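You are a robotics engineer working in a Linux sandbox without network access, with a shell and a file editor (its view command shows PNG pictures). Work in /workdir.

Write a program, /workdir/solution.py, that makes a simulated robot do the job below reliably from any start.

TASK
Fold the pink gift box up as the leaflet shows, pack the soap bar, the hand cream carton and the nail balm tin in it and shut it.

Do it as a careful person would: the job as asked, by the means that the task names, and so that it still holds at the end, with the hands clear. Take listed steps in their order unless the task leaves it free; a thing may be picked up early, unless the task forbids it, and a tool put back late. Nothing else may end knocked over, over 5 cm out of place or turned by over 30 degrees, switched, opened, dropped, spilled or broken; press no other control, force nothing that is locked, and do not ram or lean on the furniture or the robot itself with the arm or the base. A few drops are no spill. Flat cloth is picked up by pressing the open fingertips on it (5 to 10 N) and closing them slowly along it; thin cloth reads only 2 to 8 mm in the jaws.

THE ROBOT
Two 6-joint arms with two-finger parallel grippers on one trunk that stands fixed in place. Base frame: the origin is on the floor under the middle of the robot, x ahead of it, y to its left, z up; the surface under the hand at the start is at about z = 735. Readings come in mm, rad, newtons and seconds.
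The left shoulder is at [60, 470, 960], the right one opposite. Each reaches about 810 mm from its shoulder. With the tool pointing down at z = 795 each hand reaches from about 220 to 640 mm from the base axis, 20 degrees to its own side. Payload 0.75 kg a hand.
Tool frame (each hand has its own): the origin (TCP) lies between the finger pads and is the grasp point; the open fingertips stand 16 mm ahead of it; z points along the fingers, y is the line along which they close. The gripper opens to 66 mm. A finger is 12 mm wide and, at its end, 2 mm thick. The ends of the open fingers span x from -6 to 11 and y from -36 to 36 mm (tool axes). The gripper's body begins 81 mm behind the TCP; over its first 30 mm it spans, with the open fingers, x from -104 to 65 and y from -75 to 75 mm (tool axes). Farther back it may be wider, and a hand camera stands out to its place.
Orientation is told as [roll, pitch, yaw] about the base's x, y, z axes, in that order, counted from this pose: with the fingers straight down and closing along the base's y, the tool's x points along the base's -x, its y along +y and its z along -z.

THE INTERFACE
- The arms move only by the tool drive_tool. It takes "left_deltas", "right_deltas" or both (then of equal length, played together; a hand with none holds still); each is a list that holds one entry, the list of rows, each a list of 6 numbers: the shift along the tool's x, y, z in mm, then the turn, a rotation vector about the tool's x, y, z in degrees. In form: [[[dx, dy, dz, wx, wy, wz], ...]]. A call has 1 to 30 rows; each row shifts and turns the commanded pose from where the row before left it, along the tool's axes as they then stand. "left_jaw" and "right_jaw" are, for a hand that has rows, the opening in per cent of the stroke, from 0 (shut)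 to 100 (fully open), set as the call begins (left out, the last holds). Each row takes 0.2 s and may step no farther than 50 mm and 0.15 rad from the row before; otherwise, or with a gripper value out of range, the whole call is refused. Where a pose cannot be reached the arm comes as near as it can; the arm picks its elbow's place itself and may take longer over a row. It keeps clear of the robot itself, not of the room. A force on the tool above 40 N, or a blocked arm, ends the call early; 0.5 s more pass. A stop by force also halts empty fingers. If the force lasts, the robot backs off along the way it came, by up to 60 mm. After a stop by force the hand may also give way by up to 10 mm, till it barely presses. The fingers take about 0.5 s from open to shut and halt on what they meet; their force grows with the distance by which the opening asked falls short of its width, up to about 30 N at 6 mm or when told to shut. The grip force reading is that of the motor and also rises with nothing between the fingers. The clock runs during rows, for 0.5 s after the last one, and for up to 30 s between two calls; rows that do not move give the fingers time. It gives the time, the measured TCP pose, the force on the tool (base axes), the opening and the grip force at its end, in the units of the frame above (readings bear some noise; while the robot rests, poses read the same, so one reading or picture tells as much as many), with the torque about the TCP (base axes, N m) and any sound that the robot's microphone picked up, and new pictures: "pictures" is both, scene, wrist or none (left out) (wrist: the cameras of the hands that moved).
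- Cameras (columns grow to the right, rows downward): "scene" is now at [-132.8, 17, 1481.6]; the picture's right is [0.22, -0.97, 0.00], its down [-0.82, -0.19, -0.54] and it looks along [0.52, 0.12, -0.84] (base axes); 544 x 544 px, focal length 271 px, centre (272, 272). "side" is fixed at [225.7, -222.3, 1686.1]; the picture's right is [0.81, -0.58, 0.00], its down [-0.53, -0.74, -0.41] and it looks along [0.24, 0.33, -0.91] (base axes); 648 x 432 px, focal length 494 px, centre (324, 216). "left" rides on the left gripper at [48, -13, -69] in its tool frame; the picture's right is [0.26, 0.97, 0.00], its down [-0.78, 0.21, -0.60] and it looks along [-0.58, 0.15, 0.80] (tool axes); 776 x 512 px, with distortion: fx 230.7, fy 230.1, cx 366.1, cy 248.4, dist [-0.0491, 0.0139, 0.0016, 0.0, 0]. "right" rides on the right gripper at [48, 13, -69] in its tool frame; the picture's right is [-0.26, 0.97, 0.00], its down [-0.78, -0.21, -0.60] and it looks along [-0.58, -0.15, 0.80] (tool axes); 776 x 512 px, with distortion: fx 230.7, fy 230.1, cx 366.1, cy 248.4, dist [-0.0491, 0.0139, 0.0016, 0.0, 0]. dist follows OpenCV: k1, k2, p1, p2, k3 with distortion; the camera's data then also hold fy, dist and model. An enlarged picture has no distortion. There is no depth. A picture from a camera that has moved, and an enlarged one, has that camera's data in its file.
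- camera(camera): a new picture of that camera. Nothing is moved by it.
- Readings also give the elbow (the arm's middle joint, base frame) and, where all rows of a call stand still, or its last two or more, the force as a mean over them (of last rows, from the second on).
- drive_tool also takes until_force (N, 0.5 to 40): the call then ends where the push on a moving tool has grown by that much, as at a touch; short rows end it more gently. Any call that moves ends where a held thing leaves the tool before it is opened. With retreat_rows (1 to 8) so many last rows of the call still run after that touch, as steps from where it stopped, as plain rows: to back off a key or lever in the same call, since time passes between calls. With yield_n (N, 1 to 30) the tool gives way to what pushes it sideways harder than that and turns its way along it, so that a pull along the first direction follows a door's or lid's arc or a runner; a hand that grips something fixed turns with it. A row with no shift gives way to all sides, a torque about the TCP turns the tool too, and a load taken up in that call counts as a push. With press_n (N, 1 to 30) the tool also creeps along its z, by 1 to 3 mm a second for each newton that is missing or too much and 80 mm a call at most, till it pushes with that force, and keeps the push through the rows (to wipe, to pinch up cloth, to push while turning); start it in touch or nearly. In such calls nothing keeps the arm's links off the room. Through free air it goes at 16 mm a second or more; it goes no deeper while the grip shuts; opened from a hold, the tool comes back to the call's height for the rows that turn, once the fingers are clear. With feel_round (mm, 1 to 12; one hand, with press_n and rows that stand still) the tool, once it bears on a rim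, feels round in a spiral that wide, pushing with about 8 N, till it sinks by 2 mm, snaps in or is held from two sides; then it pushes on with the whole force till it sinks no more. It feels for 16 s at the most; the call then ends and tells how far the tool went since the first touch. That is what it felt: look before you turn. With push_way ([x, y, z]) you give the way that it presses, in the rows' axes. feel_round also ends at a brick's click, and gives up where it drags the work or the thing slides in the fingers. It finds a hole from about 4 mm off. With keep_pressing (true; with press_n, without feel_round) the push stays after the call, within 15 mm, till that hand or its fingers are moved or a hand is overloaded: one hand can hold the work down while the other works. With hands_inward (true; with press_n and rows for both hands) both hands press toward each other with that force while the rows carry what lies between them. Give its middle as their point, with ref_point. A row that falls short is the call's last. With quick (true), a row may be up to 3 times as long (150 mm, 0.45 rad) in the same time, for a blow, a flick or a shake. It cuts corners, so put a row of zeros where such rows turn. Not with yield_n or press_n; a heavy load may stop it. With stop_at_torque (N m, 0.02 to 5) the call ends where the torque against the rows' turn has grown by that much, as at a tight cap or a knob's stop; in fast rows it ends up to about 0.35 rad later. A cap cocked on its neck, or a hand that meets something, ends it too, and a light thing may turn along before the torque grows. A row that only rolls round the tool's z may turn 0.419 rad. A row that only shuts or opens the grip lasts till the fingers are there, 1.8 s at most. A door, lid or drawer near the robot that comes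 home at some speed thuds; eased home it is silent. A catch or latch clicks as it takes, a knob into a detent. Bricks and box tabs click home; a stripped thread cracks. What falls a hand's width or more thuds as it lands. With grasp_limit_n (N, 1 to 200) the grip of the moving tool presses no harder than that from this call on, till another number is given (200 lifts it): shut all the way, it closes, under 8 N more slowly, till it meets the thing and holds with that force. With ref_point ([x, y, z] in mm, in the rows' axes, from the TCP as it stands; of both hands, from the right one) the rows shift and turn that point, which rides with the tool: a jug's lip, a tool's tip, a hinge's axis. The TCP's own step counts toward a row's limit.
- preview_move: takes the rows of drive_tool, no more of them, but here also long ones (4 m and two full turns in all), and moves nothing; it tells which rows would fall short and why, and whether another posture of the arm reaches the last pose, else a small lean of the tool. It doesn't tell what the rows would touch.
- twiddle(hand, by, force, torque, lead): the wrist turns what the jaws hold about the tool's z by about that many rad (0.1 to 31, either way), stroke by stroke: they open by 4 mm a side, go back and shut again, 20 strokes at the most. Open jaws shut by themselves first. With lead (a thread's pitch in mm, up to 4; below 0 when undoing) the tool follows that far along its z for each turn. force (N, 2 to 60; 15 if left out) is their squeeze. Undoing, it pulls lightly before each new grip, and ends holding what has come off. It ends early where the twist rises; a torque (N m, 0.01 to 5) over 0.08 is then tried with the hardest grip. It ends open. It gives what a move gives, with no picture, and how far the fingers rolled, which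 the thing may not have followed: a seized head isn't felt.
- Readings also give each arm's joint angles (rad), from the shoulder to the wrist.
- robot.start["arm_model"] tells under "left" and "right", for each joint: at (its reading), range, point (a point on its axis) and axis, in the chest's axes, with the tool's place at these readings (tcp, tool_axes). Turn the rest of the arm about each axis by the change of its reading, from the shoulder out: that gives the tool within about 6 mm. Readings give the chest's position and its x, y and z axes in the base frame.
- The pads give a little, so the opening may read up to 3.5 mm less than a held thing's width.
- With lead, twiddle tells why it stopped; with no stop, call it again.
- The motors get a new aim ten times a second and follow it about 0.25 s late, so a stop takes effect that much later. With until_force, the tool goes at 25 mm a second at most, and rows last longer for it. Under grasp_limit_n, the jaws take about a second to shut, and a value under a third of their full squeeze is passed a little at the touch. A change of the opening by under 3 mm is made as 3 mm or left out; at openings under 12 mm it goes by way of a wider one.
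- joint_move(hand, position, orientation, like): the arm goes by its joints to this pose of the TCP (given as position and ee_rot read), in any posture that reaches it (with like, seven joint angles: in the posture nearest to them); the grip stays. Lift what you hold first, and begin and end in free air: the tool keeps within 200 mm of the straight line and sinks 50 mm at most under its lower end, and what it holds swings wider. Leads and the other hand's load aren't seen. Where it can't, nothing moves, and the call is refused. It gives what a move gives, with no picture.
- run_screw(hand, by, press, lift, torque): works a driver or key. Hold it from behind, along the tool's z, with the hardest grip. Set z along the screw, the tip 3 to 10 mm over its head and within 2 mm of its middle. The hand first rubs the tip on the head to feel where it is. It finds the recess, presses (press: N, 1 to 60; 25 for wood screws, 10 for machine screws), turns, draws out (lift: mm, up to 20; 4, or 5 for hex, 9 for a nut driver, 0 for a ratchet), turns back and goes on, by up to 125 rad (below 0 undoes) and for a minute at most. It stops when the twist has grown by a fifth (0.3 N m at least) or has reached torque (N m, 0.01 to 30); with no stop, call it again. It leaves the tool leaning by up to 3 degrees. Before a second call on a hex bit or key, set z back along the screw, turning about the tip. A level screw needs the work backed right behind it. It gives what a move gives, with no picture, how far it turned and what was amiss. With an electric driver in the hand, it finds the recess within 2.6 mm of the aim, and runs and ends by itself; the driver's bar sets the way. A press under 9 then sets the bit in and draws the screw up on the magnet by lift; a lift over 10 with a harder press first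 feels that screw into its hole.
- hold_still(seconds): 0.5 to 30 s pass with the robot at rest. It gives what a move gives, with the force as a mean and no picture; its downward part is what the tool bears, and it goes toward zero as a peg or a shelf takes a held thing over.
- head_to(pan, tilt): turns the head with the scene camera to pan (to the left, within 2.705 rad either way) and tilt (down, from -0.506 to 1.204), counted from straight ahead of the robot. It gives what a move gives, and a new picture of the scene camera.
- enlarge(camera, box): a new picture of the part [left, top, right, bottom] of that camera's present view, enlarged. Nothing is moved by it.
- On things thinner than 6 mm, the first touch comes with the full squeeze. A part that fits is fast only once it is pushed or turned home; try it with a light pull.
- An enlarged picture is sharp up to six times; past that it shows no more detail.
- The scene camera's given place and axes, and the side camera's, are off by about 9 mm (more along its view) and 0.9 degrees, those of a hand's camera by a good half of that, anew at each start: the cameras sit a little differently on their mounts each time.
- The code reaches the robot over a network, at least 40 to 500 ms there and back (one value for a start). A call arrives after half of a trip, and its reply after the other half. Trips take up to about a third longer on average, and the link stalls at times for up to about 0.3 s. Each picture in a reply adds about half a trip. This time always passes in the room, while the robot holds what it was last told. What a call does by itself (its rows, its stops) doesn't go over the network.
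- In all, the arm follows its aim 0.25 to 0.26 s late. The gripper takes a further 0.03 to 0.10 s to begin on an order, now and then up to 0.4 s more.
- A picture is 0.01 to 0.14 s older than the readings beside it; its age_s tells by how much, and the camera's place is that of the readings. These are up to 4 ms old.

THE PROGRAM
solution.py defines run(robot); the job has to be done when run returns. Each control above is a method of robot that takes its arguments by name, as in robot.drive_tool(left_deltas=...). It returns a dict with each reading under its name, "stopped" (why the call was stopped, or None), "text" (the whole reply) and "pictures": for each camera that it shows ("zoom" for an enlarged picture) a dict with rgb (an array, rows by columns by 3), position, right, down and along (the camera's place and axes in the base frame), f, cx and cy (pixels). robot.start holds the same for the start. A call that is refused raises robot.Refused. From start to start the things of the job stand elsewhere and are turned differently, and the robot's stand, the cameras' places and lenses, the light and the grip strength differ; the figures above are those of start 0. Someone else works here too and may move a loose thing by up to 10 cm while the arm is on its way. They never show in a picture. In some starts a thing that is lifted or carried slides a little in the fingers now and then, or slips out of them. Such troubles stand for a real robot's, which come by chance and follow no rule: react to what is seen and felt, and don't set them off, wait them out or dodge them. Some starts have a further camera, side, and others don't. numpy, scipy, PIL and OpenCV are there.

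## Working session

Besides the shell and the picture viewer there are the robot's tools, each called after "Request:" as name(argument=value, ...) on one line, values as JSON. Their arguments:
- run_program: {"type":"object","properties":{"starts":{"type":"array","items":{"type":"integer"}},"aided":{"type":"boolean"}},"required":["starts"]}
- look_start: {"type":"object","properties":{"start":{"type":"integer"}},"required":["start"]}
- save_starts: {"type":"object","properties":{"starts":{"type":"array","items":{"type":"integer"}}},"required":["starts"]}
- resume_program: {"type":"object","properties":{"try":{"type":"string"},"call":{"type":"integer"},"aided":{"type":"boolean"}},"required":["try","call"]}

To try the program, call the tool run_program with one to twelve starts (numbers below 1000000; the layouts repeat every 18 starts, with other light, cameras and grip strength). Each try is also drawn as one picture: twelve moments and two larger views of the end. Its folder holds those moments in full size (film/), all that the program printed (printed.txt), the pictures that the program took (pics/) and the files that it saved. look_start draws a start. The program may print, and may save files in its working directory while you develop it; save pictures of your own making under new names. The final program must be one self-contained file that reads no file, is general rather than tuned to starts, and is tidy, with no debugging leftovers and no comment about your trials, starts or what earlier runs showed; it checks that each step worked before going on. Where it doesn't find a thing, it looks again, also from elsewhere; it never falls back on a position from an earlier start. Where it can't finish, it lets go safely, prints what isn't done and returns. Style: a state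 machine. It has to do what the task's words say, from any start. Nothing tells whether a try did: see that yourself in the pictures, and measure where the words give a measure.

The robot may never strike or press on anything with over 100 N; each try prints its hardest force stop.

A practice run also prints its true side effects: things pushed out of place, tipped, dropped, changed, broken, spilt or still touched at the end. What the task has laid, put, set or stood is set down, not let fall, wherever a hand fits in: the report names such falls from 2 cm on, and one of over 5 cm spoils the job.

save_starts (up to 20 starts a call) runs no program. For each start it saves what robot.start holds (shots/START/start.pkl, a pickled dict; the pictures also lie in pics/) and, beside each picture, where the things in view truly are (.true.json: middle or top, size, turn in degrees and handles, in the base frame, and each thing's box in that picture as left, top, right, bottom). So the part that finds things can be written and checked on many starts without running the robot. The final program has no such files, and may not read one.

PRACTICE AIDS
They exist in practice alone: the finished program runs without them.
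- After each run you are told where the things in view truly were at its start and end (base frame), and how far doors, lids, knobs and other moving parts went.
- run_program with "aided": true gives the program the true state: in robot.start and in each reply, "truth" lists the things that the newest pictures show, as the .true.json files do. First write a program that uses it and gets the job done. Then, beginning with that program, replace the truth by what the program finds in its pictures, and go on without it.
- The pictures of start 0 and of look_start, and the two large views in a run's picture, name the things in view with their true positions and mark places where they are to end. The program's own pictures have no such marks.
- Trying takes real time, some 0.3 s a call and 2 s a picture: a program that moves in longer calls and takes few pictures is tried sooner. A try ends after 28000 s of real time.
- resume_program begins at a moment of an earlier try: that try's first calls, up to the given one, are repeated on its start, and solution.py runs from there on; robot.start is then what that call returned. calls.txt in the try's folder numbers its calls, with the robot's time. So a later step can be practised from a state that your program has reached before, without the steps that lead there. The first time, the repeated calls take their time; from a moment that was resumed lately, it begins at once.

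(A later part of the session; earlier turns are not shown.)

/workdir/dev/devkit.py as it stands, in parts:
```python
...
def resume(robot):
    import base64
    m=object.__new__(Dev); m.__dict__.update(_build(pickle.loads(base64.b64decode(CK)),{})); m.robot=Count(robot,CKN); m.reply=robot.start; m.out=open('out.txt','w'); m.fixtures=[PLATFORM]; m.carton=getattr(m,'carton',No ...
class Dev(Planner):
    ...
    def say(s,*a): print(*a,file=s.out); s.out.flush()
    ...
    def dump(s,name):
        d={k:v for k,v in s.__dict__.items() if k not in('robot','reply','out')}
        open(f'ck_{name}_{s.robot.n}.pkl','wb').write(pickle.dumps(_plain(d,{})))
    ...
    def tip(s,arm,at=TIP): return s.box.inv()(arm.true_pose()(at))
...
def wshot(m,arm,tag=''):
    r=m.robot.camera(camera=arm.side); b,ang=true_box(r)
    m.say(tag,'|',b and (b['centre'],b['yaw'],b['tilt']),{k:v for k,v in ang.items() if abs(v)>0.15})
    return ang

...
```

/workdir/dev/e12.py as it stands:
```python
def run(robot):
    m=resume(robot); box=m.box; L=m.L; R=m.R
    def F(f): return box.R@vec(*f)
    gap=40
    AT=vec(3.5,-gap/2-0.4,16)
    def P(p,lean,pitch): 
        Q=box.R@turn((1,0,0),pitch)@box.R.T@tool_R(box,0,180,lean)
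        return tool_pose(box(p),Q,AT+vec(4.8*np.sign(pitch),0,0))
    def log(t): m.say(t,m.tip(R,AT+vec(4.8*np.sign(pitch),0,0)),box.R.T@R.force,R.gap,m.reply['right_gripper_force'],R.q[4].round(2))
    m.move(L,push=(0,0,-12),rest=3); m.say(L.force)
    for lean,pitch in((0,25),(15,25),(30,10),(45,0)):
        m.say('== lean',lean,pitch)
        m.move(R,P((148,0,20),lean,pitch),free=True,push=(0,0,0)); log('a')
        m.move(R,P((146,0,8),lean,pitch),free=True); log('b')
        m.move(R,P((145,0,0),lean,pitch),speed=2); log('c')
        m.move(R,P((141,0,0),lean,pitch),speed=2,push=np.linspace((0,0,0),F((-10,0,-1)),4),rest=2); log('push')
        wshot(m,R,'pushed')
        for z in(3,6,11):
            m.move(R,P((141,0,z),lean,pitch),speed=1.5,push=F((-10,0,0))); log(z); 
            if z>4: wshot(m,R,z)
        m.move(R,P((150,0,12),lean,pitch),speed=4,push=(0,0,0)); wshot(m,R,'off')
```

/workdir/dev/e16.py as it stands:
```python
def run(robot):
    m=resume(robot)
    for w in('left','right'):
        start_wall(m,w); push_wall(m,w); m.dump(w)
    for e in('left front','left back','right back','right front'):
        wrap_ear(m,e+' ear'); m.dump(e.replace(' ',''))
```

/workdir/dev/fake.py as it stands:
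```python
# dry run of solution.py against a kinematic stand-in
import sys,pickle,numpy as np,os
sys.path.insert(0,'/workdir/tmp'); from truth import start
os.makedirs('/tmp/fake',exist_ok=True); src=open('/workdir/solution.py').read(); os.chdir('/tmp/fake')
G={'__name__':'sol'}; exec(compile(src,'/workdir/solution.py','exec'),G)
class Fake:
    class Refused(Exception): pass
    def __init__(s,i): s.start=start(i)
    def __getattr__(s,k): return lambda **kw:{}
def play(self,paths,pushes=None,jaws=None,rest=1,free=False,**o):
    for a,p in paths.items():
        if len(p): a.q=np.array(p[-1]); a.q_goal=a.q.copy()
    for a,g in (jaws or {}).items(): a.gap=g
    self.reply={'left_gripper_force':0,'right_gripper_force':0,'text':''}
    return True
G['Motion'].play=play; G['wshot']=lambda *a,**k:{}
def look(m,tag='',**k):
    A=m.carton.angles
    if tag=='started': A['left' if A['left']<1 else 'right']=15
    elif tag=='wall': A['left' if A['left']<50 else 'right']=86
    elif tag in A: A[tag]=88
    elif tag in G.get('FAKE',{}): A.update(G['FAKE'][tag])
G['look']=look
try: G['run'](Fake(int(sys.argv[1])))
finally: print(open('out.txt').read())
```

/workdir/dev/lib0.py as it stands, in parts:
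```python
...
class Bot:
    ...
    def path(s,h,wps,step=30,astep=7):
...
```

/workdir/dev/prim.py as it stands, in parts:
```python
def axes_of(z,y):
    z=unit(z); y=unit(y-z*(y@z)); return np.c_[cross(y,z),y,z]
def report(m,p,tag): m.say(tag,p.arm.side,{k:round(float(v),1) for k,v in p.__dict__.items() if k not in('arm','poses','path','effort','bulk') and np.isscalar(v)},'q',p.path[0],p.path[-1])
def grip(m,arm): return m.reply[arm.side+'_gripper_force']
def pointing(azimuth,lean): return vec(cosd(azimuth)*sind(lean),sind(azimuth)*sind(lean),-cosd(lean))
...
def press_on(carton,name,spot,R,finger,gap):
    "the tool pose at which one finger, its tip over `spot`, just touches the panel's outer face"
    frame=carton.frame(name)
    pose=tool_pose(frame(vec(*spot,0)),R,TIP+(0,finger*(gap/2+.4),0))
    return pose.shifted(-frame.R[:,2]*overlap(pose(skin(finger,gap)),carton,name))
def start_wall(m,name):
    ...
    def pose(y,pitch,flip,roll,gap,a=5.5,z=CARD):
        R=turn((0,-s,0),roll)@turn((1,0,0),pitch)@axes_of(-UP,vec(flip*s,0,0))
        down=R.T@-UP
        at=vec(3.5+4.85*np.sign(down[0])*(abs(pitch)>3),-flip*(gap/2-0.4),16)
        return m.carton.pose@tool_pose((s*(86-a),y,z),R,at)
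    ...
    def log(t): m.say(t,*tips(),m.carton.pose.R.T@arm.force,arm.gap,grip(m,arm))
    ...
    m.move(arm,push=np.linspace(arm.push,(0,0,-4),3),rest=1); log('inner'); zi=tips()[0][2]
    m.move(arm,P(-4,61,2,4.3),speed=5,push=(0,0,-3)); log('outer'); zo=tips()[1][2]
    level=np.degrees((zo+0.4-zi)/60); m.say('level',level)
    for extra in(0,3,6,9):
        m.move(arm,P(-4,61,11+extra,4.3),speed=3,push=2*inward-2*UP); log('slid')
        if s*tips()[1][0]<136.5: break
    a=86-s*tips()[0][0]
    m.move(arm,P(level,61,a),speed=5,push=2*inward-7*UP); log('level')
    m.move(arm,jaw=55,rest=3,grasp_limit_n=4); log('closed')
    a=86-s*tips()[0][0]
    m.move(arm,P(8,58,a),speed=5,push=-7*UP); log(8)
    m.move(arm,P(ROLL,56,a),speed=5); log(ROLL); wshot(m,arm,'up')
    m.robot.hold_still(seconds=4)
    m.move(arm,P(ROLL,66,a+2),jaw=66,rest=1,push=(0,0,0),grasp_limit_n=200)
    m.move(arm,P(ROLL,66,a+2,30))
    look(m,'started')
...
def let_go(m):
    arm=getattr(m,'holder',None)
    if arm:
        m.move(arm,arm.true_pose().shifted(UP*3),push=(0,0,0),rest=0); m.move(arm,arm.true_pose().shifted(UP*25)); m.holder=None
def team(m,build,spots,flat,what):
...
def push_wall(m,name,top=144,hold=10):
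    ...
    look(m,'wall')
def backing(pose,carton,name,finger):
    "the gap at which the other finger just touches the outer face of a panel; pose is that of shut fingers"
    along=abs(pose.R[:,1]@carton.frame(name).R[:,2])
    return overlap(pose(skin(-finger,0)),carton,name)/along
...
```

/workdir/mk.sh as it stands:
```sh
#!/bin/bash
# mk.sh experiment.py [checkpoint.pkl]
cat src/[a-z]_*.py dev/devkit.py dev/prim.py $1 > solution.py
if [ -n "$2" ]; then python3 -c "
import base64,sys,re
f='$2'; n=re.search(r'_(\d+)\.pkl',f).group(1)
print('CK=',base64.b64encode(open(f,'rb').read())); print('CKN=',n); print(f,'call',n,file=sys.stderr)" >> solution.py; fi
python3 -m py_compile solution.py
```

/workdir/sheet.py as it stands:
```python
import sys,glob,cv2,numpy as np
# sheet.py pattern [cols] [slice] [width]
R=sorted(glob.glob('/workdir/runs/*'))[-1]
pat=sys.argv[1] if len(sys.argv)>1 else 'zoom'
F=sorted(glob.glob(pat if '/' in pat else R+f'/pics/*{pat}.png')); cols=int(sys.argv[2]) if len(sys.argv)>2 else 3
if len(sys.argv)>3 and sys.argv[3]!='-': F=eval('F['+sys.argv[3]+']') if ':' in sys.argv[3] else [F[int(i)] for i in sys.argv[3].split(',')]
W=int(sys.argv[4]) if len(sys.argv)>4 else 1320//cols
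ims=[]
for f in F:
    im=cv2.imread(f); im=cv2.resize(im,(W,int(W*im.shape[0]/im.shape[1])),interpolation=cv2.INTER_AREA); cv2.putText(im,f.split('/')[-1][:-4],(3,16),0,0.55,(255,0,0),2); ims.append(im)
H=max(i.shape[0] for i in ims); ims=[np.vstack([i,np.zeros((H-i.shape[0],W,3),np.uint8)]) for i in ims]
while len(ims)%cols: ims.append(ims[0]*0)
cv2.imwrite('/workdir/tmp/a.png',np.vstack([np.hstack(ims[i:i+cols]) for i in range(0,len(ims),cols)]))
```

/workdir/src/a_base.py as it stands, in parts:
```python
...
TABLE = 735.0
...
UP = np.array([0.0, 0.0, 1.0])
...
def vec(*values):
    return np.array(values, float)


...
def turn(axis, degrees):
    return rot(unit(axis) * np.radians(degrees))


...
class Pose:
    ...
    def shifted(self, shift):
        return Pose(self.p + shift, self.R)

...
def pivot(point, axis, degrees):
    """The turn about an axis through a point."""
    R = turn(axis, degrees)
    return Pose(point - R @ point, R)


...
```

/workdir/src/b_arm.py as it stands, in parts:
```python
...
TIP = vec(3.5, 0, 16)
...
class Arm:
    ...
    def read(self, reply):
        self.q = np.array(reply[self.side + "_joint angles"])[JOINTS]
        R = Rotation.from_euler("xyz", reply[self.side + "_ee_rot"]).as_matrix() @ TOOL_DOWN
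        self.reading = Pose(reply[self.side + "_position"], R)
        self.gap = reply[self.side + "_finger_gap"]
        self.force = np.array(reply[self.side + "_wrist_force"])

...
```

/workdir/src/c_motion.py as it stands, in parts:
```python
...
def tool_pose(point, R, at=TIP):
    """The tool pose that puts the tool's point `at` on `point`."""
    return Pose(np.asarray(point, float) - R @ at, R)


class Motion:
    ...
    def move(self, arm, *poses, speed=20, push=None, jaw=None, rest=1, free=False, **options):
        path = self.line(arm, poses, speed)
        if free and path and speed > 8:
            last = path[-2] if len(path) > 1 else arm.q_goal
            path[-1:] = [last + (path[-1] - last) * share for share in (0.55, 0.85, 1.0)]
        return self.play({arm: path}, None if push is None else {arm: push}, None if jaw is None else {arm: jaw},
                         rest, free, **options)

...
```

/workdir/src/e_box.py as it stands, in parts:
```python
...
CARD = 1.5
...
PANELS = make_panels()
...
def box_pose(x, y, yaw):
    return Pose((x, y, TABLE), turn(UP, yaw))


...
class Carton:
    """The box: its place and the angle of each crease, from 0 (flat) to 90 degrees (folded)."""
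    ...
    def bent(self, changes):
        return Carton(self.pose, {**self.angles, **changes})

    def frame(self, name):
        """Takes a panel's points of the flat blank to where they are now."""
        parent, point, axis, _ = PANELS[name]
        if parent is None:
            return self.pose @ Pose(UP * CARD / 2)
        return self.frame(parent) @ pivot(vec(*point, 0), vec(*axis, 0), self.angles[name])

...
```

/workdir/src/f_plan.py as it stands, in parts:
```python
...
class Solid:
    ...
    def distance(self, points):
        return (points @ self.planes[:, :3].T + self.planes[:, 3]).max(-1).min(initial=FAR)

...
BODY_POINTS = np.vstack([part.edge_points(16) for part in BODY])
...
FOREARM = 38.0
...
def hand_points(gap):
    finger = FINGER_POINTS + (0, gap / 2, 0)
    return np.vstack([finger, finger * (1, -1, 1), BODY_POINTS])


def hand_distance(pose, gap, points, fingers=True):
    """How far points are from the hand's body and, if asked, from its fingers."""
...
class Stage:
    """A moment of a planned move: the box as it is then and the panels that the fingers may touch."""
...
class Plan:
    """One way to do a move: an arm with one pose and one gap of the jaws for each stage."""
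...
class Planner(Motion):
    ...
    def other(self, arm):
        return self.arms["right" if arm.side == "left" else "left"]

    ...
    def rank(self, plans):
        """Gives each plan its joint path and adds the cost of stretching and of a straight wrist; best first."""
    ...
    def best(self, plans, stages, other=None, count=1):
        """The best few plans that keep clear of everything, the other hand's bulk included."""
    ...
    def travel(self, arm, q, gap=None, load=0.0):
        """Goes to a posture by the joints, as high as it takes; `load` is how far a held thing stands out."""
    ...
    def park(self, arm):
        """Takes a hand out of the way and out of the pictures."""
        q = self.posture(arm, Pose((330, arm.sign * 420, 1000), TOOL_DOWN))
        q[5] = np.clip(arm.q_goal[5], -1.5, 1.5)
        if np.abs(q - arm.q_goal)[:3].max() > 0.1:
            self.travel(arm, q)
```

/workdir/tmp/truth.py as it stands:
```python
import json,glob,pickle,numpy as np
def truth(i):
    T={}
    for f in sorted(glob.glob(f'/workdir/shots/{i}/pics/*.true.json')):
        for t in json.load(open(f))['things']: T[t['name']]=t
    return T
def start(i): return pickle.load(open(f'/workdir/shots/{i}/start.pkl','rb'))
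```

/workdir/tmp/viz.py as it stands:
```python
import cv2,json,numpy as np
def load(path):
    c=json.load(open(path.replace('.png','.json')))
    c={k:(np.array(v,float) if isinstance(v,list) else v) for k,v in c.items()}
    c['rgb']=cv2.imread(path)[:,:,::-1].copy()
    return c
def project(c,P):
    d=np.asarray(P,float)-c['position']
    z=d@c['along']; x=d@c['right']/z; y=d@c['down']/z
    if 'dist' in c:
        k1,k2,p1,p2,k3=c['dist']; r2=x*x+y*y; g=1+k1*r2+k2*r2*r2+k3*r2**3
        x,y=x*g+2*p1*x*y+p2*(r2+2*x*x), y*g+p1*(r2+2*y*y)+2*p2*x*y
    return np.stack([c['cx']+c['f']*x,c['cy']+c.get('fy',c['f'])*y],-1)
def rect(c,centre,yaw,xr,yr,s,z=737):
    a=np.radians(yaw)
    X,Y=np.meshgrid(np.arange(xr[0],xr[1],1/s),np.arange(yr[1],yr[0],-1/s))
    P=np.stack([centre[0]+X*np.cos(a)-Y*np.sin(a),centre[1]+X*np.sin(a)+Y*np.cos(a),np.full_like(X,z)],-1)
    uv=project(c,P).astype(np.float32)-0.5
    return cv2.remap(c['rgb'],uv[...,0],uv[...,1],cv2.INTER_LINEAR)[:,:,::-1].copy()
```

```bash
cd /workdir; python3 - <<'E'
s=open('dev/prim.py').read()
s=s.replace("m.move(arm,jaw=55,rest=3,grasp_limit_n=4); log('closed')","m.move(arm,jaw=57,rest=2); log('closed')")
s=s.replace("m.move(arm,P(ROLL,56,a),speed=5); log(ROLL)","m.move(arm,P(ROLL,56,a),speed=5,jaw=53.5); log(ROLL)")
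s=s.replace(",push=(0,0,0),grasp_limit_n=200)",",push=(0,0,0))")
a=s.index("def backing(")
s=s[:a]+'''FLAT_SPOTS=[(x,y,0) for x in(-50,0,50) for y in(-145,-90,0,90,150)]
def clamp(carton,name,spot,inward,pitch,flip):
    "tool pose with the fingertips on both faces of a panel at `spot`, pointing along `inward` turned by pitch"
    F=carton.frame(name); n=F.R[:,2]
    return tool_pose(F(vec(*spot,0)),turn(n,pitch)@axes_of(F.R@vec(*inward,0),flip*n))
def swivel_ear(m,name,top=148,hold=10):
    wall=PANELS[name][0]; s=-1 if wall=='left' else 1; e=-1 if 'front' in name else 1
    def build(arms):
        c=m.carton; plans=[]; a0=c.angles[name]
        angles=[a0,a0,30,60,90,120,top,90]
        states=[c.bent({name:a}) for a in angles]
        for pitch in(-30,-20,-10,0,10,20,30):
            for flip in(1,-1):
                poses=[clamp(st,name,(s*121,e*94),(-s,0),pitch,flip) for st in states]
                for i in(0,-1): poses[i]=poses[i].shifted(-poses[i].R[:,2]*35)
                plans+=[Plan(arm,poses,[24,24,2,2,2,2,2,16],(pitch/30)**2,pitch=pitch,flip=flip) for arm in arms]
        return plans,[Stage(st,(name,)) for st in states]
    p=team(m,build,FLAT_SPOTS,('floor','front','rim','inner','back','lid','left wing','right wing','flap'),name); arm=p.arm
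    c=m.carton
    P=lambda a:clamp(c.bent({name:a}),name,(s*121,e*94),(-s,0),p.pitch,p.flip)
    m.travel(arm,p.path[0],24)
    m.move(arm,p.poses[1],speed=10,free=True)
    m.move(arm,jaw=0,rest=2); m.say('clamped',arm.gap,grip(m,arm))
    m.move(arm,*[P(a) for a in np.linspace(c.angles[name],top,16)[1:]],speed=22); m.say(c.pose.R.T@arm.force,arm.gap)
    m.robot.hold_still(seconds=hold); wshot(m,arm,'top')
    m.move(arm,*[P(a) for a in np.linspace(top,88,6)[1:]],speed=26,rest=0)
    m.move(arm,jaw=16)
    m.move(arm,p.poses[-1],speed=12)
    look(m,name)
'''
open('dev/prim.py','w').write(s)
open('dev/e17.py','w').write('''def run(robot):
    m=resume(robot)
    start_wall(m,'right'); push_wall(m,'right'); m.dump('walls')
    for e in('left front','left back','right back','right front'):
        swivel_ear(m,e+' ear'); m.dump(e.replace(' ',''))
''')
E
ls runs/020_start5/*.pkl; ./mk.sh dev/e17.py runs/020_start5/ck_left_*.pkl; python3 dev/fake.py 5 2>&1 | cut -c1-200 | grep -v '\] \[.*\] \[' | tail -12
```

```text
runs/020_start5/ck_left_57.pkl
runs/020_start5/ck_leftback_127.pkl
runs/020_start5/ck_leftfront_114.pkl
runs/020_start5/ck_right_93.pkl
planning 0.1 1.0 cost 3.985335433612138
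pin left {'cost': 0.6, 'room': 27.0, 'x': -50.0, 'y': 150.0, 'lean': 27.0, 'az': 330.0, 'yaw': 270.0} q [0.5 0.8 1.4 0.6 0.9 2. ] [0.5 0.8 1.4 0.7 0.9 2. ]
pinned [-1.  -0.4 -1.6]
right back ear right {'cost': 3.7, 'room': 3.9, 'pitch': -10.0, 'flip': 1.0} q [ 0.9  0.9  1.  -0.1  1.   0.6] [ 0.9  0.9  1.   0.2  1.1 -1.1]
apart [43.1]
clamped 0 0
[ 1.3 -1.7 13.4] 0
planning 0.1 0.9 cost 0.8545798851134428
right front ear (kept) right {'cost': 0.8, 'room': 7.8, 'pitch': 0.0, 'flip': -1.0} q [ 1.   0.5  1.8  0.   0.8 -2.4] [ 1.   0.6  1.5  0.   1.  -0.8]
clamped 0 0
[ 1.3 -1.7 13.4] 0
runs/020_start5/ck_left_57.pkl call 57
```

Request:
resume_program(try="020_start5", call=57, aided=true)

```text
start 5: the program ran to its end; ended at 442 s after 109 calls; force stops 0; side effects: gift box lid is still touched; picture: runs/021_start5/film.png
truly, at the start (base frame, mm): pink gift box middle [344.0, 34.0, 736.0], turned -71.0 degrees; soap bar middle [568.0, -235.0, 749.0], turned 152.0 degrees; pink gift box inside top [345.0, 34.0, 737.0], turned -71.0 degrees; hand cream carton middle [470.0, -223.0, 749.0], turned -126.0 degrees; nail balm tin middle [517.0, -309.0, 748.0], turned 146.0 degrees; gift goods tray middle [513.0, -252.0, 739.0], turned 146.0 degrees; pink gift box back wall middle [425.0, 62.0, 736.0], turned to -0.0 degrees (shut 90.0, open 0.0); pink gift box front wall middle [263.0, 6.0, 736.0], turned to -0.0 degrees (shut 90.0, open 0.0); pink gift box left side middle [307.0, 140.0, 736.0], turned to -0.0 degrees (shut 90.0, open 0.0); pink gift box wall top middle [236.0, -4.0, 736.0], turned to -0.0 degrees (shut 90.0, open 0.0); pink gift box left back ear middle [387.0, 167.0, 736.0], turned to 0.0 degrees (shut 90.0, open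 0.0); pink gift box right side middle [380.0, -72.0, 736.0], turned to -0.0 degrees (shut 90.0, open 0.0); pink gift box left front ear middle [225.0, 111.0, 736.0], turned to -0.0 degrees (shut 90.0, open 0.0); pink gift box right back ear middle [460.0, -44.0, 736.0], turned to 0.0 degrees (shut 90.0, open 0.0); pink gift box inner wall middle [209.0, -13.0, 736.0], turned to -0.0 degrees (shut 90.0, open 0.0); pink gift box right front ear middle [298.0, -100.0, 736.0], turned to -0.0 degrees (shut 90.0, open 0.0)
truly, at the end (base frame, mm): pink gift box middle [345.0, 31.0, 736.0], turned -73.0 degrees; soap bar middle [568.0, -235.0, 749.0], turned 152.0 degrees; pink gift box inside top [346.0, 32.0, 737.0], turned -73.0 degrees; hand cream carton middle [470.0, -223.0, 749.0], turned -126.0 degrees; nail balm tin middle [517.0, -309.0, 748.0], turned 146.0 degrees; pink gift box left lid wing middle [479.0, 178.0, 736.0], turned to 0.1 degrees (shut 90.0, open 0.0); pink gift box lid middle [505.0, 80.0, 736.0], turned to 1.0 degrees (shut 90.0, open 0.0); pink gift box right front ear middle [305.0, -42.0, 764.0], turned to 86.9 degrees (shut 90.0, open 0.0); pink gift box back wall middle [427.0, 56.0, 736.0], turned to -1.5 degrees (shut 90.0, open 0.0); pink gift box right side middle [370.0, -53.0, 762.0], turned to 85.1 degrees (shut 90.0, open 0.0); pink gift box left back ear middle [383.0, 106.0, 765.0], turned to 87.1 degrees (shut 90.0, open 0.0); pink gift box front wall middle [263.0, 6.0, 736.0], turned to 0.5 degrees (shut 90.0, open 0.0); pink gift box lid flap middle [580.0, 102.0, 736.0], turned to 0.0 degrees (shut 90.0, open 0.0); pink gift box wall top middle [235.0, -2.0, 736.0], turned to -0.1 degrees (shut 90.0, open 0.0); pink gift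 box left front ear middle [271.0, 71.0, 764.0], turned to 87.5 degrees (shut 90.0, open 0.0); pink gift box right back ear middle [418.0, -10.0, 765.0], turned to 88.0 degrees (shut 90.0, open 0.0)
truly, parts that move: pink gift box back wall turns from 90 (shut) to 0 (open) degrees: -0 at the start, -7.5 to 0.2 on the way, -1.5 at the end; pink gift box front wall turns from 90 (shut) to 0 (open) degrees: -0 at the start, -0.2 to 0.9 on the way, 0.5 at the end; pink gift box left side turns from 90 (shut) to 0 (open) degrees: -0 at the start, -0 to 144.2 on the way, 85.3 at the end; pink gift box wall top turns from 90 (shut) to 0 (open) degrees: -0 at the start, -0.1 to 0.4 on the way, -0.1 at the end; pink gift box left back ear turns from 90 (shut) to 0 (open) degrees: 0 at the start, -13.2 to 147.4 on the way, 87.1 at the end; pink gift box right side turns from 90 (shut) to 0 (open) degrees: -0 at the start, -0 to 143.6 on the way, 85.1 at the end; pink gift box left front ear turns from 90 (shut) to 0 (open) degrees: -0 at the start, -13.2 to 148.9 on the way, 87.5 at the end; pink gift box right back ear turns from 90 (shut) to 0 (open) degrees: 0 at the start, -12.2 to 147.5 on the way, 88 at the end
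HALT None ["right hand out of reach, approached as far as the arm can: row 3 (row 3: the arm would meet the robot's body; short by 5.0 mm and 0.017 rad)"]
```

```bash
cd /workdir; cut -c1-230 $(ls -d runs/*|tail -1)/out.txt; python3 sheet.py zoom 4
```

```text
right right {'cost': 1.3, 'room': 24.2, 'y': 0.0, 'pitch': 12.0, 'flip': 1.0} q [ 0.9  0.7  1.6 -0.2  0.7 -2.4] [ 1.1  1.   1.1 -0.6  1.3 -2.1]
hover [81.9  0.3  9.9] [143.9   0.2  12.5] [ 2.4 -2.4 -0.3] 61.2 0.0
inner [81.3  2.   1.9] [143.3   1.6   4.7] [ 0.4 -0.6  4.9] 61.2 0.1
outer [84.5 -0.9  3.7] [146.9  -1.1  -0.2] [-1.9  1.2  0.9] 61.6 0.1
level -1.61149327427912
slid [80.   1.8  3.7] [143.1   0.9  -0.3] [ 4.8 -5.2  5.6] 62.4 1.3
slid [75.3  1.6  3.4] [138.    1.3  -0.4] [ 3.5 -2.4  4.1] 62.0 1.1
slid [74.1  2.8  3.7] [136.8   2.3  -0.2] [ 4.7 -3.5  5.1] 62.0 1.1
slid [72.5  3.3  4.1] [135.7   2.4   0.1] [ 6.3 -5.6  5.6] 62.4 2.0
level [73.1  2.1  1.9] [135.2   2.    0.1] [ 2.3 -3.3 10.4] 61.2 0.0
closed [74.4  2.3  1.3] [135.2   1.7  -0.1] [ 4.2 -3.4 11.2] 60.0 5.9
8 [72.4  2.9  1.9] [132.7   2.3  10.4] [ 1.6 -1.  10.2] 60.0 4.7
30 [74.2  3.6  2. ] [123.5   2.9  30.3] [ 2.3 -1.4 12.1] 56.0 3.7
up | ([346.0, 29.0, 736.0], -71.0, 0) {'right': 35.8, 'left': 85.5}
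started | moved [-7.4  0.4] -1.1 tilt 0 {'left': 85.4, 'right': 15.8}
planning 0.4 2.0 cost 0.6265322121282547
pin left {'cost': 0.3, 'room': 11.9, 'x': -60.0, 'y': 35.0, 'lean': 15.0, 'az': 270.0, 'yaw': 270.0} q [0.8 0.8 1.4 0.3 1.1 2.6] [0.8 0.8 1.4 0.3 1.1 2.6]
pinned [-2.4  3.1 14.3]
held | moved [3.3 1.2] 0.2 tilt 0 {'left': 85.4, 'right': 15.8}
right right {'cost': 0.4, 'room': 27.0, 'y': 0.0, 'lean': 42.0, 'skew': 0.0, 'twist': 0.0, 'flip': -1.0, 'ramp': 47.4} q [ 0.6  0.7  1.7  1.   0.8 -0.5] [ 0.8  0.8  1.5  1.   0.8 -0.2]
apart [36.7]
[ 4.3 -5.1  5.3]
top | ([350.0, 28.0, 736.0], -71.0, 0) {'right': 143.6, 'left': 85.4, 'right back ear': -12.2, 'right front ear': -12.2, 'left front ear': -0.3}
wall | moved [0.5 0.8] 0.4 tilt 0 {'left': 85.4, 'right': 85.4}
planning 0.1 1.4 cost 4.9566757614341554
pin right {'cost': 4.3, 'room': 4.8, 'x': 50.0, 'y': 90.0, 'lean': 15.0, 'az': 150.0, 'yaw': 90.0} q [0.9 1.  0.9 0.1 1.  2.1] [0.9 1.1 0.9 0.1 0.9 2.1]
pinned [ 0.9 -0.4 12.9]
held | moved [-1.4  3. ] 0.5 tilt 0 {'left': 85.4, 'right': 85.4}
left front ear left {'cost': 3.0, 'room': 3.9, 'pitch': -10.0, 'flip': 1.0} q [ 1.   0.4  1.8  0.3  0.9 -1.9] [ 1.   0.4  1.8  0.1  0.6 -0.2]
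apart [32.7]
clamped 1.2 20.1
[ 5.6  2.2 -3. ] 1.2
top | ([352.0, 31.0, 736.0], -70.0, 0) {'left front ear': 148.9, 'right back ear': -0.3, 'left': 84.1, 'right': 85.4}
left front ear | moved [-1.   0.3] -0.1 tilt 0 {'left': 85.1, 'left front ear': 87.6, 'right': 85.4}
planning 0.1 1.6 cost 2.2765552393871324
pin right {'cost': 2.5, 'room': 3.3, 'x': 50.0, 'y': -145.0, 'lean': 15.0, 'az': 240.0, 'yaw': 90.0} q [1.1 0.6 1.6 0.2 0.9 2.2] [1.1 0.7 1.6 0.3 0.9 2.2]
pinned [ 0.3 -1.9  1.7]
held | moved [-0.3 -0.7] 0.0 tilt 0 {'left': 85.1, 'left front ear': 87.6, 'right': 85.4}
left back ear left {'cost': 1.1, 'room': 7.8, 'pitch': 0.0, 'flip': -1.0} q [0.7 0.5 1.6 0.1 0.9 1. ] [ 0.8  0.6  1.5  0.1  1.  -0.4]
apart [31.4]
clamped 1.2 19.8
[ 3.2  1.5 -2.8] 0.8
top | ([350.0, 30.0, 738.0], -70.0, 1) {'left back ear': 147.4, 'left': 85.1, 'inner': 0.5, 'rim': 0.4, 'right front ear': -0.3, 'left front ear': 87.6, 'back': -1.1, 'right': 85.3}
left back ear | moved [ 2.  -1.4] -0.8 tilt 0 {'left': 85.3, 'left front ear': 87.6, 'left back ear': 87.1, 'right': 85.3}
planning 0.1 1.1 cost 4.178936881732417
pin left {'cost': 0.7, 'room': 27.0, 'x': -50.0, 'y': 150.0, 'lean': 27.0, 'az': 330.0, 'yaw': 270.0} q [0.5 0.8 1.4 0.6 0.9 2. ] [0.5 0.8 1.4 0.7 0.9 2. ]
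pinned [-1.6  0.9 13.7]
held | moved [-0.1 -0.5] -0.1 tilt 0 {'left': 85.3, 'left front ear': 87.6, 'left back ear': 87.1, 'right': 85.3}
right back ear right {'cost': 3.8, 'room': 3.9, 'pitch': -10.0, 'flip': 1.0} q [ 0.9  0.9  1.  -0.1  1.   0.6] [ 0.9  0.9  1.   0.2  1.1 -1.1]
apart [45.3]
clamped 1.2 20.1
[-2.4  5.7 -4.3] 1.2
top | ([346.0, 31.0, 740.0], -73.0, 1) {'right back ear': 147.5, 'right': 81.9, 'lid': 6.0, 'back': -7.4, 'left back ear': 87.1, 'right front ear': -0.3, 'front': 0.2, 'left': 85.3}
right back ear | moved [-4.  -2.9] -2.1 tilt 0 {'left': 85.3, 'left front ear': 87.5, 'left back ear': 87.1, 'right': 85.6, 'right back ear': 88.0}
planning 0.1 1.0 cost 0.8566535447709992
right front ear (kept) right {'cost': 0.8, 'room': 7.8, 'pitch': 0.0, 'flip': -1.0} q [ 1.1  0.5  1.7  0.   0.8 -2.3] [ 1.1  0.6  1.4  0.   1.  -0.8]
clamped 0.8 20.1
[-1.5  5.5  6.9] 1.2
top | ([345.0, 31.0, 737.0], -73.0, 1) {'right front ear': 148.4, 'right': 84.8, 'lid': 1.4, 'right back ear': 88.0, 'back': -2.0, 'left back ear': 87.1, 'front': 0.9, 'left front ear': 87.5}
right front ear | moved [-0.1 -1. ] -0.1 tilt 0 {'back': -1.5, 'lid': 1.0, 'left': 85.3, 'left front ear': 87.5, 'left back ear': 87.1, 'right': 85.1, 'right front ear': 86.9, 'right back ear': 88.0}
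```

```bash
cd /workdir; ls runs/021_start5/*.pkl; python3 sheet.py zoom 3 -6:
```

```text
runs/021_start5/ck_leftback_135.pkl
runs/021_start5/ck_leftfront_116.pkl
runs/021_start5/ck_rightback_155.pkl
runs/021_start5/ck_rightfront_166.pkl
runs/021_start5/ck_walls_96.pkl
```

View /workdir/tmp/a.png

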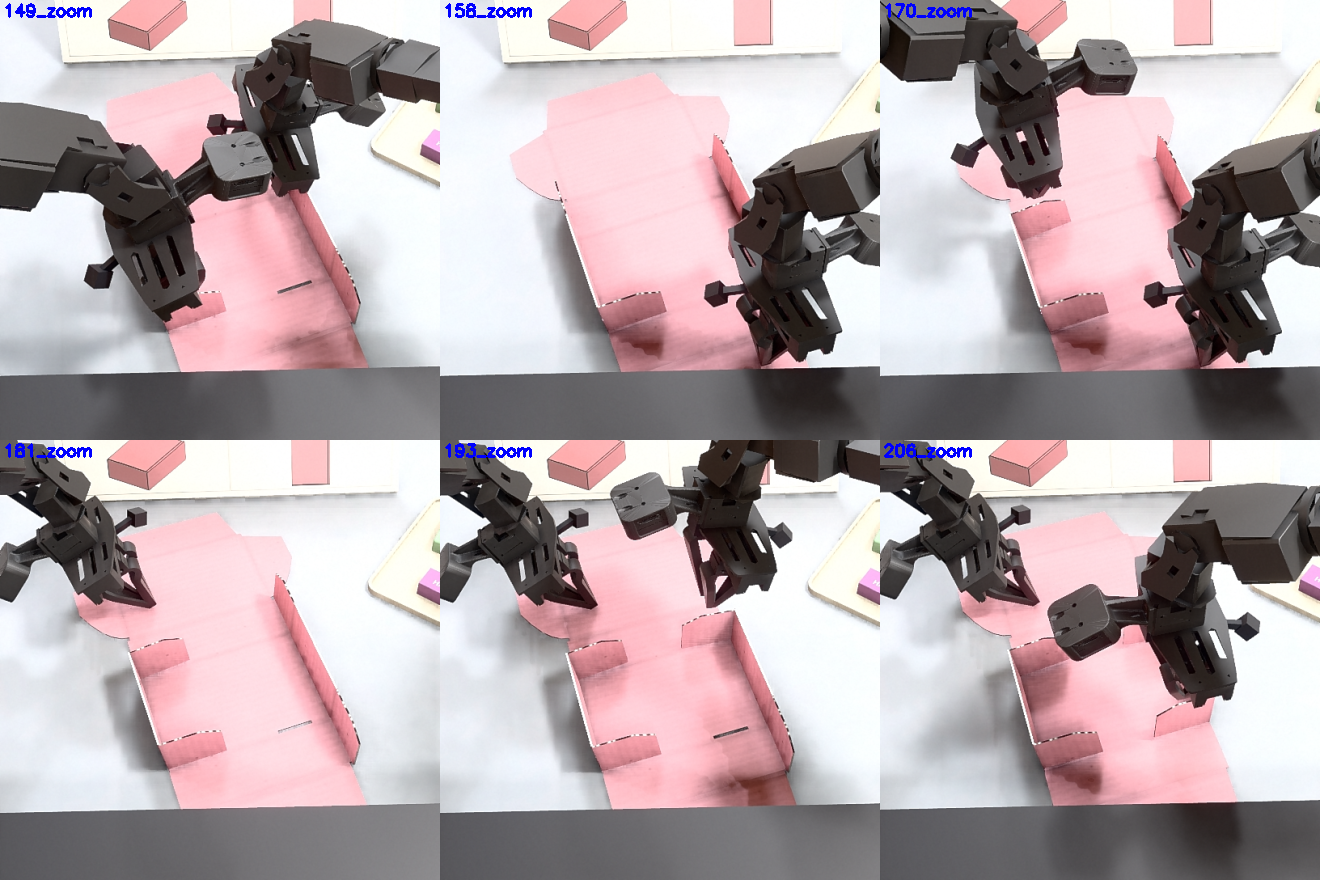

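```bash
cd /workdir; cat tmp/lay.py | head -50; python3 - <<'E'
import sys; sys.path.insert(0,'tmp')
from truth import *
T=truth(0)
for k,t in T.items():
    if 'pink' not in k: print(k,{a:b for a,b in t.items() if a not in('name','box')})
E
```

```text
import sys; sys.path.insert(0,'tmp')
from truth import *
from viz import *
import numpy as np
P=np.load('tmp/poses.npy')
ims=[]
for i in range(18):
    T=truth(i); x,y,a=P[i][:3]; R=np.array([[np.cos(a),-np.sin(a)],[np.sin(a),np.cos(a)]])
    f=lambda p:((np.array(p[:2])-(x,y))@R).round()
    t=T.get('gift goods tray')
    print(i,round(x),round(y),round(np.degrees(a)),'tray',t and (f(t['centre']),round(t['yaw']-np.degrees(a))%180),'Ls',f((60,470)),'Rs',f((60,-470)))
    if i in (7,12,13,14,15,16):
        c=load(f'shots/{i}/pics/000_side.png')
        im=rect(c,(350,50),-90,(-480,480),(-330,450),0.46,735)
        cv2.putText(im,str(i),(5,20),0,0.7,(255,0,0),2); ims.append(im)
cv2.imwrite('tmp/a.png',np.vstack([np.hstack(ims[:3]),np.hstack(ims[3:])]))
soap bar {'centre': [606.0, -127.0, 749.0], 'size': [62.0, 40.0, 20.0], 'yaw': 80.0, 'tilt': 0, 'foot_top_z': [739.0, 759.0]}
hand cream carton {'centre': [586.0, -30.0, 749.0], 'size': [90.0, 28.0, 20.0], 'yaw': 162.0, 'tilt': 0, 'foot_top_z': [739.0, 759.0]}
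nail balm tin {'centre': [519.0, -103.0, 748.0], 'size': [40.0, 40.0, 18.0], 'yaw': 74.0, 'tilt': 0, 'foot_top_z': [739.0, 757.0]}
```

```bash
cd /workdir; cat tmp/viz.py; cat > tmp/lay2.py <<'E'
import sys; sys.path.insert(0,'tmp')
from truth import *
from viz import *
import numpy as np
P=np.load('tmp/poses.npy')
ims=[]
for i in range(18):
    c=load(f'shots/{i}/pics/000_scene.png')
    im=rect(c,(450,50),-90,(-520,520),(-380,420),0.25,735)
    x,y,a=P[i][:3]; R=np.array([[np.cos(a),-np.sin(a)],[np.sin(a),np.cos(a)]])
    f=lambda p:(R@p+(x,y))[0].round()
    cv2.putText(im,f'{i} {f((-86,-59.5)):.0f} {f((86,-59.5)):.0f}',(5,16),0,0.5,(255,0,0),2); ims.append(im)
ims+=[ims[0]*0]*2
cv2.imwrite('tmp/a.png',np.vstack([np.hstack(ims[i:i+5]) for i in range(0,20,5)]))
E
python3 tmp/lay2.py
```

```text
import cv2,json,numpy as np
def load(path):
    c=json.load(open(path.replace('.png','.json')))
    c={k:(np.array(v,float) if isinstance(v,list) else v) for k,v in c.items()}
    c['rgb']=cv2.imread(path)[:,:,::-1].copy()
    return c
def project(c,P):
    d=np.asarray(P,float)-c['position']
    z=d@c['along']; x=d@c['right']/z; y=d@c['down']/z
    if 'dist' in c:
        k1,k2,p1,p2,k3=c['dist']; r2=x*x+y*y; g=1+k1*r2+k2*r2*r2+k3*r2**3
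        x,y=x*g+2*p1*x*y+p2*(r2+2*x*x), y*g+p1*(r2+2*y*y)+2*p2*x*y
    return np.stack([c['cx']+c['f']*x,c['cy']+c.get('fy',c['f'])*y],-1)
def rect(c,centre,yaw,xr,yr,s,z=737):
    a=np.radians(yaw)
    X,Y=np.meshgrid(np.arange(xr[0],xr[1],1/s),np.arange(yr[1],yr[0],-1/s))
    P=np.stack([centre[0]+X*np.cos(a)-Y*np.sin(a),centre[1]+X*np.sin(a)+Y*np.cos(a),np.full_like(X,z)],-1)
    uv=project(c,P).astype(np.float32)-0.5
    return cv2.remap(c['rgb'],uv[...,0],uv[...,1],cv2.INTER_LINEAR)[:,:,::-1].copy()
```

View /workdir/tmp/a.png

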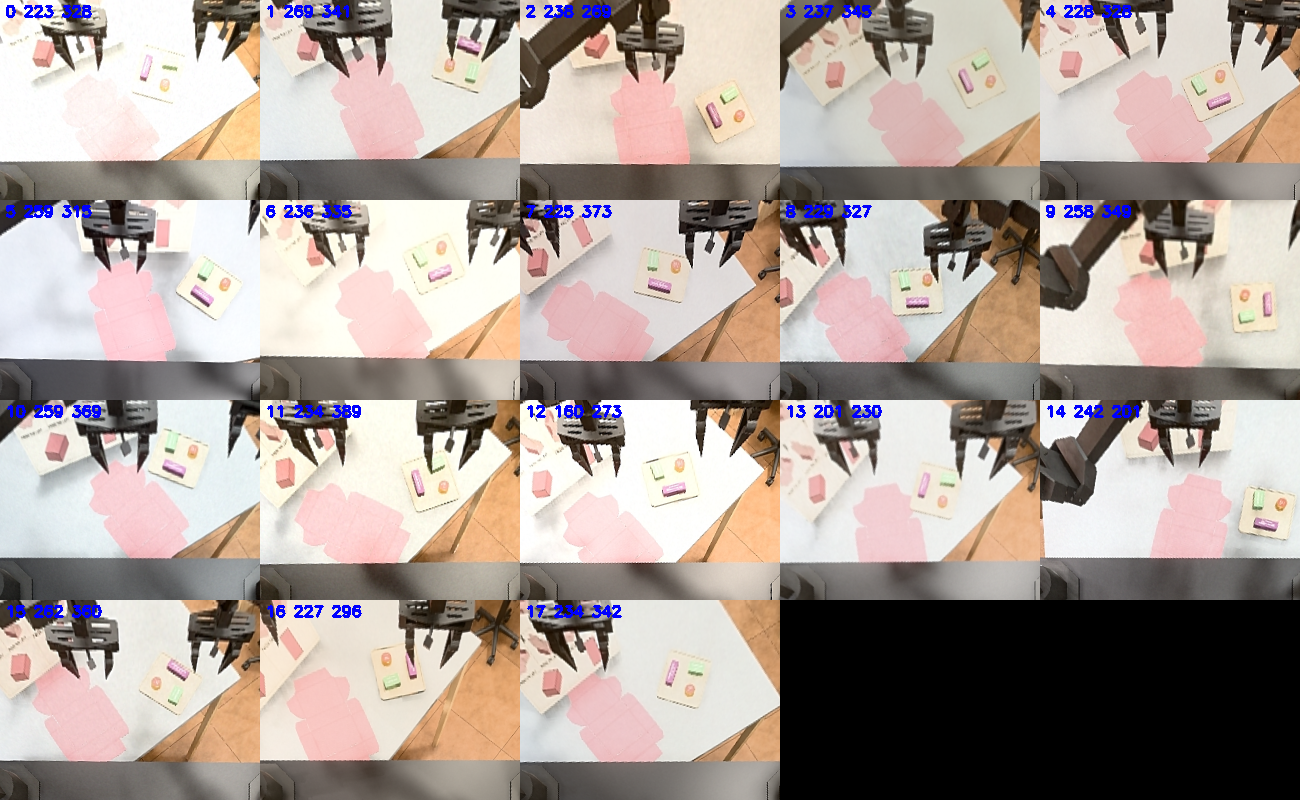

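```bash
cd /workdir; python3 - <<'E'
import sys; sys.path.insert(0,'tmp')
from truth import *
for i in range(18):
    T=truth(i)
    print(i,[(k[:14],t['centre'],t['yaw'],t['size']) for k,t in T.items() if 'pink' not in k and not any(w in k for w in('soap','cream','balm'))])
E
grep -l -i leaflet -r shots/*/pics/*.json runs/*/pics/*.json | head; ls runs/00[2-8]*/pics | grep -c png; ls pics
```

```text
0 []
1 []
2 []
3 []
4 []
5 [('gift goods tra', [513.0, -252.0, 739.0], 146.0, [180.0, 200.0, 9.0])]
6 []
7 []
8 [('gift goods tra', [501.0, 33.0, 740.0], -176.0, [180.0, 200.0, 9.0])]
9 [('gift goods tra', [476.0, -296.0, 739.0], -85.0, [180.0, 200.0, 9.0])]
10 []
11 []
12 []
13 []
14 []
15 [('gift goods tra', [531.0, -101.0, 739.0], -32.0, [180.0, 200.0, 9.0])]
16 [('gift box leafl', [601.0, 528.0, 868.0], -40.0, [420.0, 193.0, 265.0])]
17 []
shots/16/pics/000_left.true.json
shots/16/pics/000_right.true.json
shots/16/pics/000_scene.true.json
shots/16/pics/000_side.true.json
145
```

```bash
cd /workdir; cat >> dev/prim.py <<'E'
def tip_up(m,name,angle=55,hold=8,goal=None):
    "clamps a side wall and pitches the box about the front or back crease"
    e=-1 if name=='front' else 1
    c=m.carton; there=Carton(goal or c.pose,c.angles)
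    def pitched(a):
        return Carton(pivot(there.pose((0,e*59.5,CARD/2)),there.pose.R[:,0],-e*a)@there.pose,{**c.angles,name:a})
    states=[c,c,there,pitched(angle/2),pitched(angle),there]
    plans=[]; 
    for wall,s in(('left',-1),('right',1)):
        own=[]
        for pitch in range(-50,51,10):
            for flip in(1,-1):
              for y in(-15,0,15):
                poses=[clamp(st,wall,(s*120,y),(-s,0),pitch,flip) for st in states]
                for i in(0,-1): poses[i]=poses[i].shifted(-poses[i].R[:,2]*35)
                own+=[Plan(arm,poses,[24,24,2,2,2,16],(pitch/50)**2+(y/30)**2,pitch=pitch,flip=flip,s=s,y=y,wall=wall) for arm in m.arms.values()]
        plans+=m.best(own,[Stage(st,(wall,)) for st in states])
    p=min(plans,key=lambda p:p.cost); arm=p.arm; wall=p.__dict__.pop('wall'); report(m,p,'tip up')
    P=lambda st:clamp(st,wall,(p.s*120,p.y),(-p.s,0),p.pitch,p.flip)
    let_go(m); m.park(m.other(arm)); m.travel(arm,p.path[0],24)
    m.move(arm,p.poses[1],speed=10,free=True)
    m.move(arm,jaw=0,rest=2); m.say('clamped',arm.gap,grip(m,arm))
    if goal: m.move(arm,P(there).shifted(UP*2),speed=10); m.carton=there; look(m,'dragged')
    m.move(arm,*[P(pitched(a)) for a in np.linspace(0,angle,8)[1:]],speed=14); m.say(c.pose.R.T@arm.force,arm.gap)
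    m.robot.hold_still(seconds=hold); wshot(m,arm,'top')
    m.move(arm,*[P(pitched(a)) for a in np.linspace(angle,0,8)[1:]],speed=14)
    m.move(arm,jaw=16)
    m.move(arm,p.poses[-1],speed=12)
    look(m,'tipped')
def roll_front(m):
    c=m.carton; a0=c.angles['front']
    GAP=44
    def state(a):
        "a: angle of the inner wall against the floor"
        f=min(a,90)
        return c.bent({'front':f,'rim':(a-f)/2,'inner':(a-f)/2})
    # angle, radius, share of the way to the middle, gap
    KEYS=[(a0-6,17,0,GAP),(a0-6,17,0,GAP),(a0-6,17,0,GAP),(45,17,0,GAP),(60,17,0,GAP),(75,17,0,GAP),(92,17,0,GAP),(115,18,0,GAP),(140,18,.15,GAP),(160,18,.5,GAP),(180,20,1,GAP),(200,24,1,GAP),(220,31,1,36),(240,38,1,28),(255,42,1,19),(270,42,1,8)]
    states=[state(k[0]) for k in KEYS]
    def build(arms):
        plans=[]
        for s in(-1,1):
          for lean0 in(34,42):
           for skew in(-25,0,25):
            for lean1,x1 in((0,0),(0,45),(15,30),(28,15)):
              for flip in(1,-1):
                poses=[]
                for (a,r,k,g),st in zip(KEYS,states):
                    R=c.pose.R@axes_of(pointing(90+90*s+skew*(1-k),lean0+(lean1-lean0)*k),vec(0,flip,0))
                    poses.append(press_on(st,'inner',(s*(75+(x1-75)*k),-116.2-r),R,flip,g))
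                poses[1]=poses[1].shifted(c.pose.R@vec(s*18,0,0)); poses[0]=poses[1].shifted(UP*25)
                plans+=[Plan(arm,poses,[k[3] for k in KEYS],((42-lean0)/10)**2+(skew/30)**2+(lean1/30)**2,s=s,lean0=lean0,skew=skew,lean1=lean1,x1=x1,flip=flip) for arm in arms]
        return plans,[Stage(st,('front','rim','inner')+(('left front ear','right front ear') if k[0]>200 else())) for st,k in zip([c,c]+states[2:],KEYS)]
    p=team(m,build,[(x,y,0) for x in(-50,0,50) for y in(35,90,150)],('floor','back','lid','left wing','right wing','flap'),'front'); arm=p.arm
    def log(t): m.say(t,m.tip(arm,TIP+(0,p.flip*arm.gap/2,0)),m.carton.pose.R.T@arm.force,arm.gap,grip(m,arm),m.reply['text'][-60:] if 'click' in m.reply['text'] else ''); wshot(m,arm)
    m.travel(arm,p.path[0],GAP)
    m.move(arm,p.poses[1],speed=8,free=True); m.move(arm,p.poses[2],speed=5); log('in')
    m.move(arm,*p.poses[3:7],speed=6); log('up'); m.dump('frontup')
    m.move(arm,*p.poses[7:9],speed=6); log('140')
    m.move(arm,*p.poses[9:11],speed=7); log('180')
    for pose,g in zip(p.poses[11:],p.gaps[11:]): m.move(arm,pose,speed=5,jaw=g); log(g)
    m.move(arm,jaw=0,rest=3); log('pinch')
    m.move(arm,jaw=24); log('open')
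    m.move(arm,p.poses[-1].shifted(-p.poses[-1].R[:,2]*65),speed=12)
    look(m,'rolled')
E
cat > dev/e18.py <<'E'
def run(robot):
    m=resume(robot)
    tip_up(m,'front',goal=box_pose(385,45,-78)); m.dump('tipped')
    roll_front(m); m.dump('rolled')
FAKE={'tipped':{'front':30}}
E
sed -i 's/^PLATFORM = .*/PLATFORM = block((-400, 190), (-620, 620), (TABLE - 50, 843))/' src/f_plan.py
./mk.sh dev/e18.py runs/021_start5/ck_rightfront_166.pkl; python3 dev/fake.py 5 2>&1 | cut -c1-200 | tail -32
```

```text
tip up left {'cost': 1.8, 'room': 19.2, 'pitch': -30.0, 'flip': -1.0, 's': -1.0, 'y': 0.0} q [0.7 0.7 1.5 0.5 1.3 0.7] [0.6 0.8 1.3 0.5 1.4 0.7]
clamped 0 0
[ 0.1 -1.4 13.5] 0

Traceback (most recent call last):
  File "/workdir/dev/fake.py", line 24, in <module>
    try: G['run'](Fake(int(sys.argv[1])))
         ~~~~~~~~^^^^^^^^^^^^^^^^^^^^^^^^
  File "/workdir/solution.py", line 1145, in run
    roll_front(m); m.dump('rolled')
    ~~~~~~~~~~^^^
  File "/workdir/solution.py", line 1130, in roll_front
    p=team(m,build,[(x,y,0) for x in(-50,0,50) for y in(35,90,150)],('floor','back','lid','left wing','right wing','flap'),'front'); arm=p.arm
  File "/workdir/solution.py", line 998, in team
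    if not works: raise Trouble('no hand for '+what)
                  ^^^^^^^^^^^^^^^^^^^^^^^^^^^^^^^^^^
sol.Trouble: no hand for frontruns/021_start5/ck_rightfront_166.pkl call 166
```

```bash
cd /workdir; cat >> dev/devkit.py <<'E'
def why(m,plans,stages,n=3):
    ranked=m.rank(plans); m.say('why: ranked',len(ranked),'of',len(plans))
    rows=[]
    for p in ranked[:60]:
        T=[]
        for pose,gap,bulk,st in zip(p.poses,p.gaps,p.bulk,stages):
            pts=pose(hand_points(gap)); fa=bulk[-7:]
            T.append([pts[-len(BODY_POINTS):,2].min()-TABLE-6,min(f.distance(pts) for f in m.fixtures)-6,min(f.distance(fa) for f in m.fixtures)-FOREARM+5,hand_distance(pose,gap,st.shunned)*2-2,hand_distance(pose,gap,st.everything,False)-4,cdist(fa,st.everything[::6]).min()-FOREARM])
        rows.append((np.min(T),p,np.array(T)))
    for r,p,T in sorted(rows,key=lambda x:-x[0])[:n]:
        report(m,p,'  '); m.say('    table,fix,forefix,finger,body,fore',T.min(0),T.argmin(0))
E
sed -i "s/    if not works: raise Trouble('no hand for '+what)/    if not works: why(m,plans,stages); raise Trouble('no hand for '+what)/" dev/prim.py
./mk.sh dev/e18.py runs/021_start5/ck_rightfront_166.pkl; python3 dev/fake.py 5 2>&1 | cut -c1-200 | head -12
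```

```text
tip up left {'cost': 1.8, 'room': 19.2, 'pitch': -30.0, 'flip': -1.0, 's': -1.0, 'y': 0.0} q [0.7 0.7 1.5 0.5 1.3 0.7] [0.6 0.8 1.3 0.5 1.4 0.7]
clamped 0 0
[ 0.1 -1.4 13.5] 0
why: ranked 59 of 192
   right {'cost': 2.4, 'room': -3.2, 's': 1.0, 'lean0': 34.0, 'skew': 25.0, 'lean1': 15.0, 'x1': 30.0, 'flip': 1.0} q [0.9 0.6 2.  1.  0.7 1.4] [1.  0.8 1.4 0.2 0.8 2.3]
    table,fix,forefix,finger,body,fore [ -3.2  -4.4  27.   13.5  14.9 123.8] [ 1  2  0 15  2  2]
   right {'cost': 2.5, 'room': -3.2, 's': 1.0, 'lean0': 34.0, 'skew': 25.0, 'lean1': 0.0, 'x1': 45.0, 'flip': 1.0} q [0.9 0.6 2.  1.  0.7 1.4] [ 1.1  0.9  1.2 -0.1  1.   2.5]
    table,fix,forefix,finger,body,fore [ -3.2  -4.4  27.   18.   14.9 123.8] [ 1  2  0 15  2  2]
   right {'cost': 2.9, 'room': -3.2, 's': 1.0, 'lean0': 34.0, 'skew': 25.0, 'lean1': 28.0, 'x1': 15.0, 'flip': 1.0} q [0.9 0.6 2.  1.  0.7 1.4] [1.  0.8 1.5 0.6 0.6 1.9]
    table,fix,forefix,finger,body,fore [ -3.2  -4.4  27.   12.8  14.9 112.1] [ 1  2  0 15  2 15]

Traceback (most recent call last):runs/021_start5/ck_rightfront_166.pkl call 166
```

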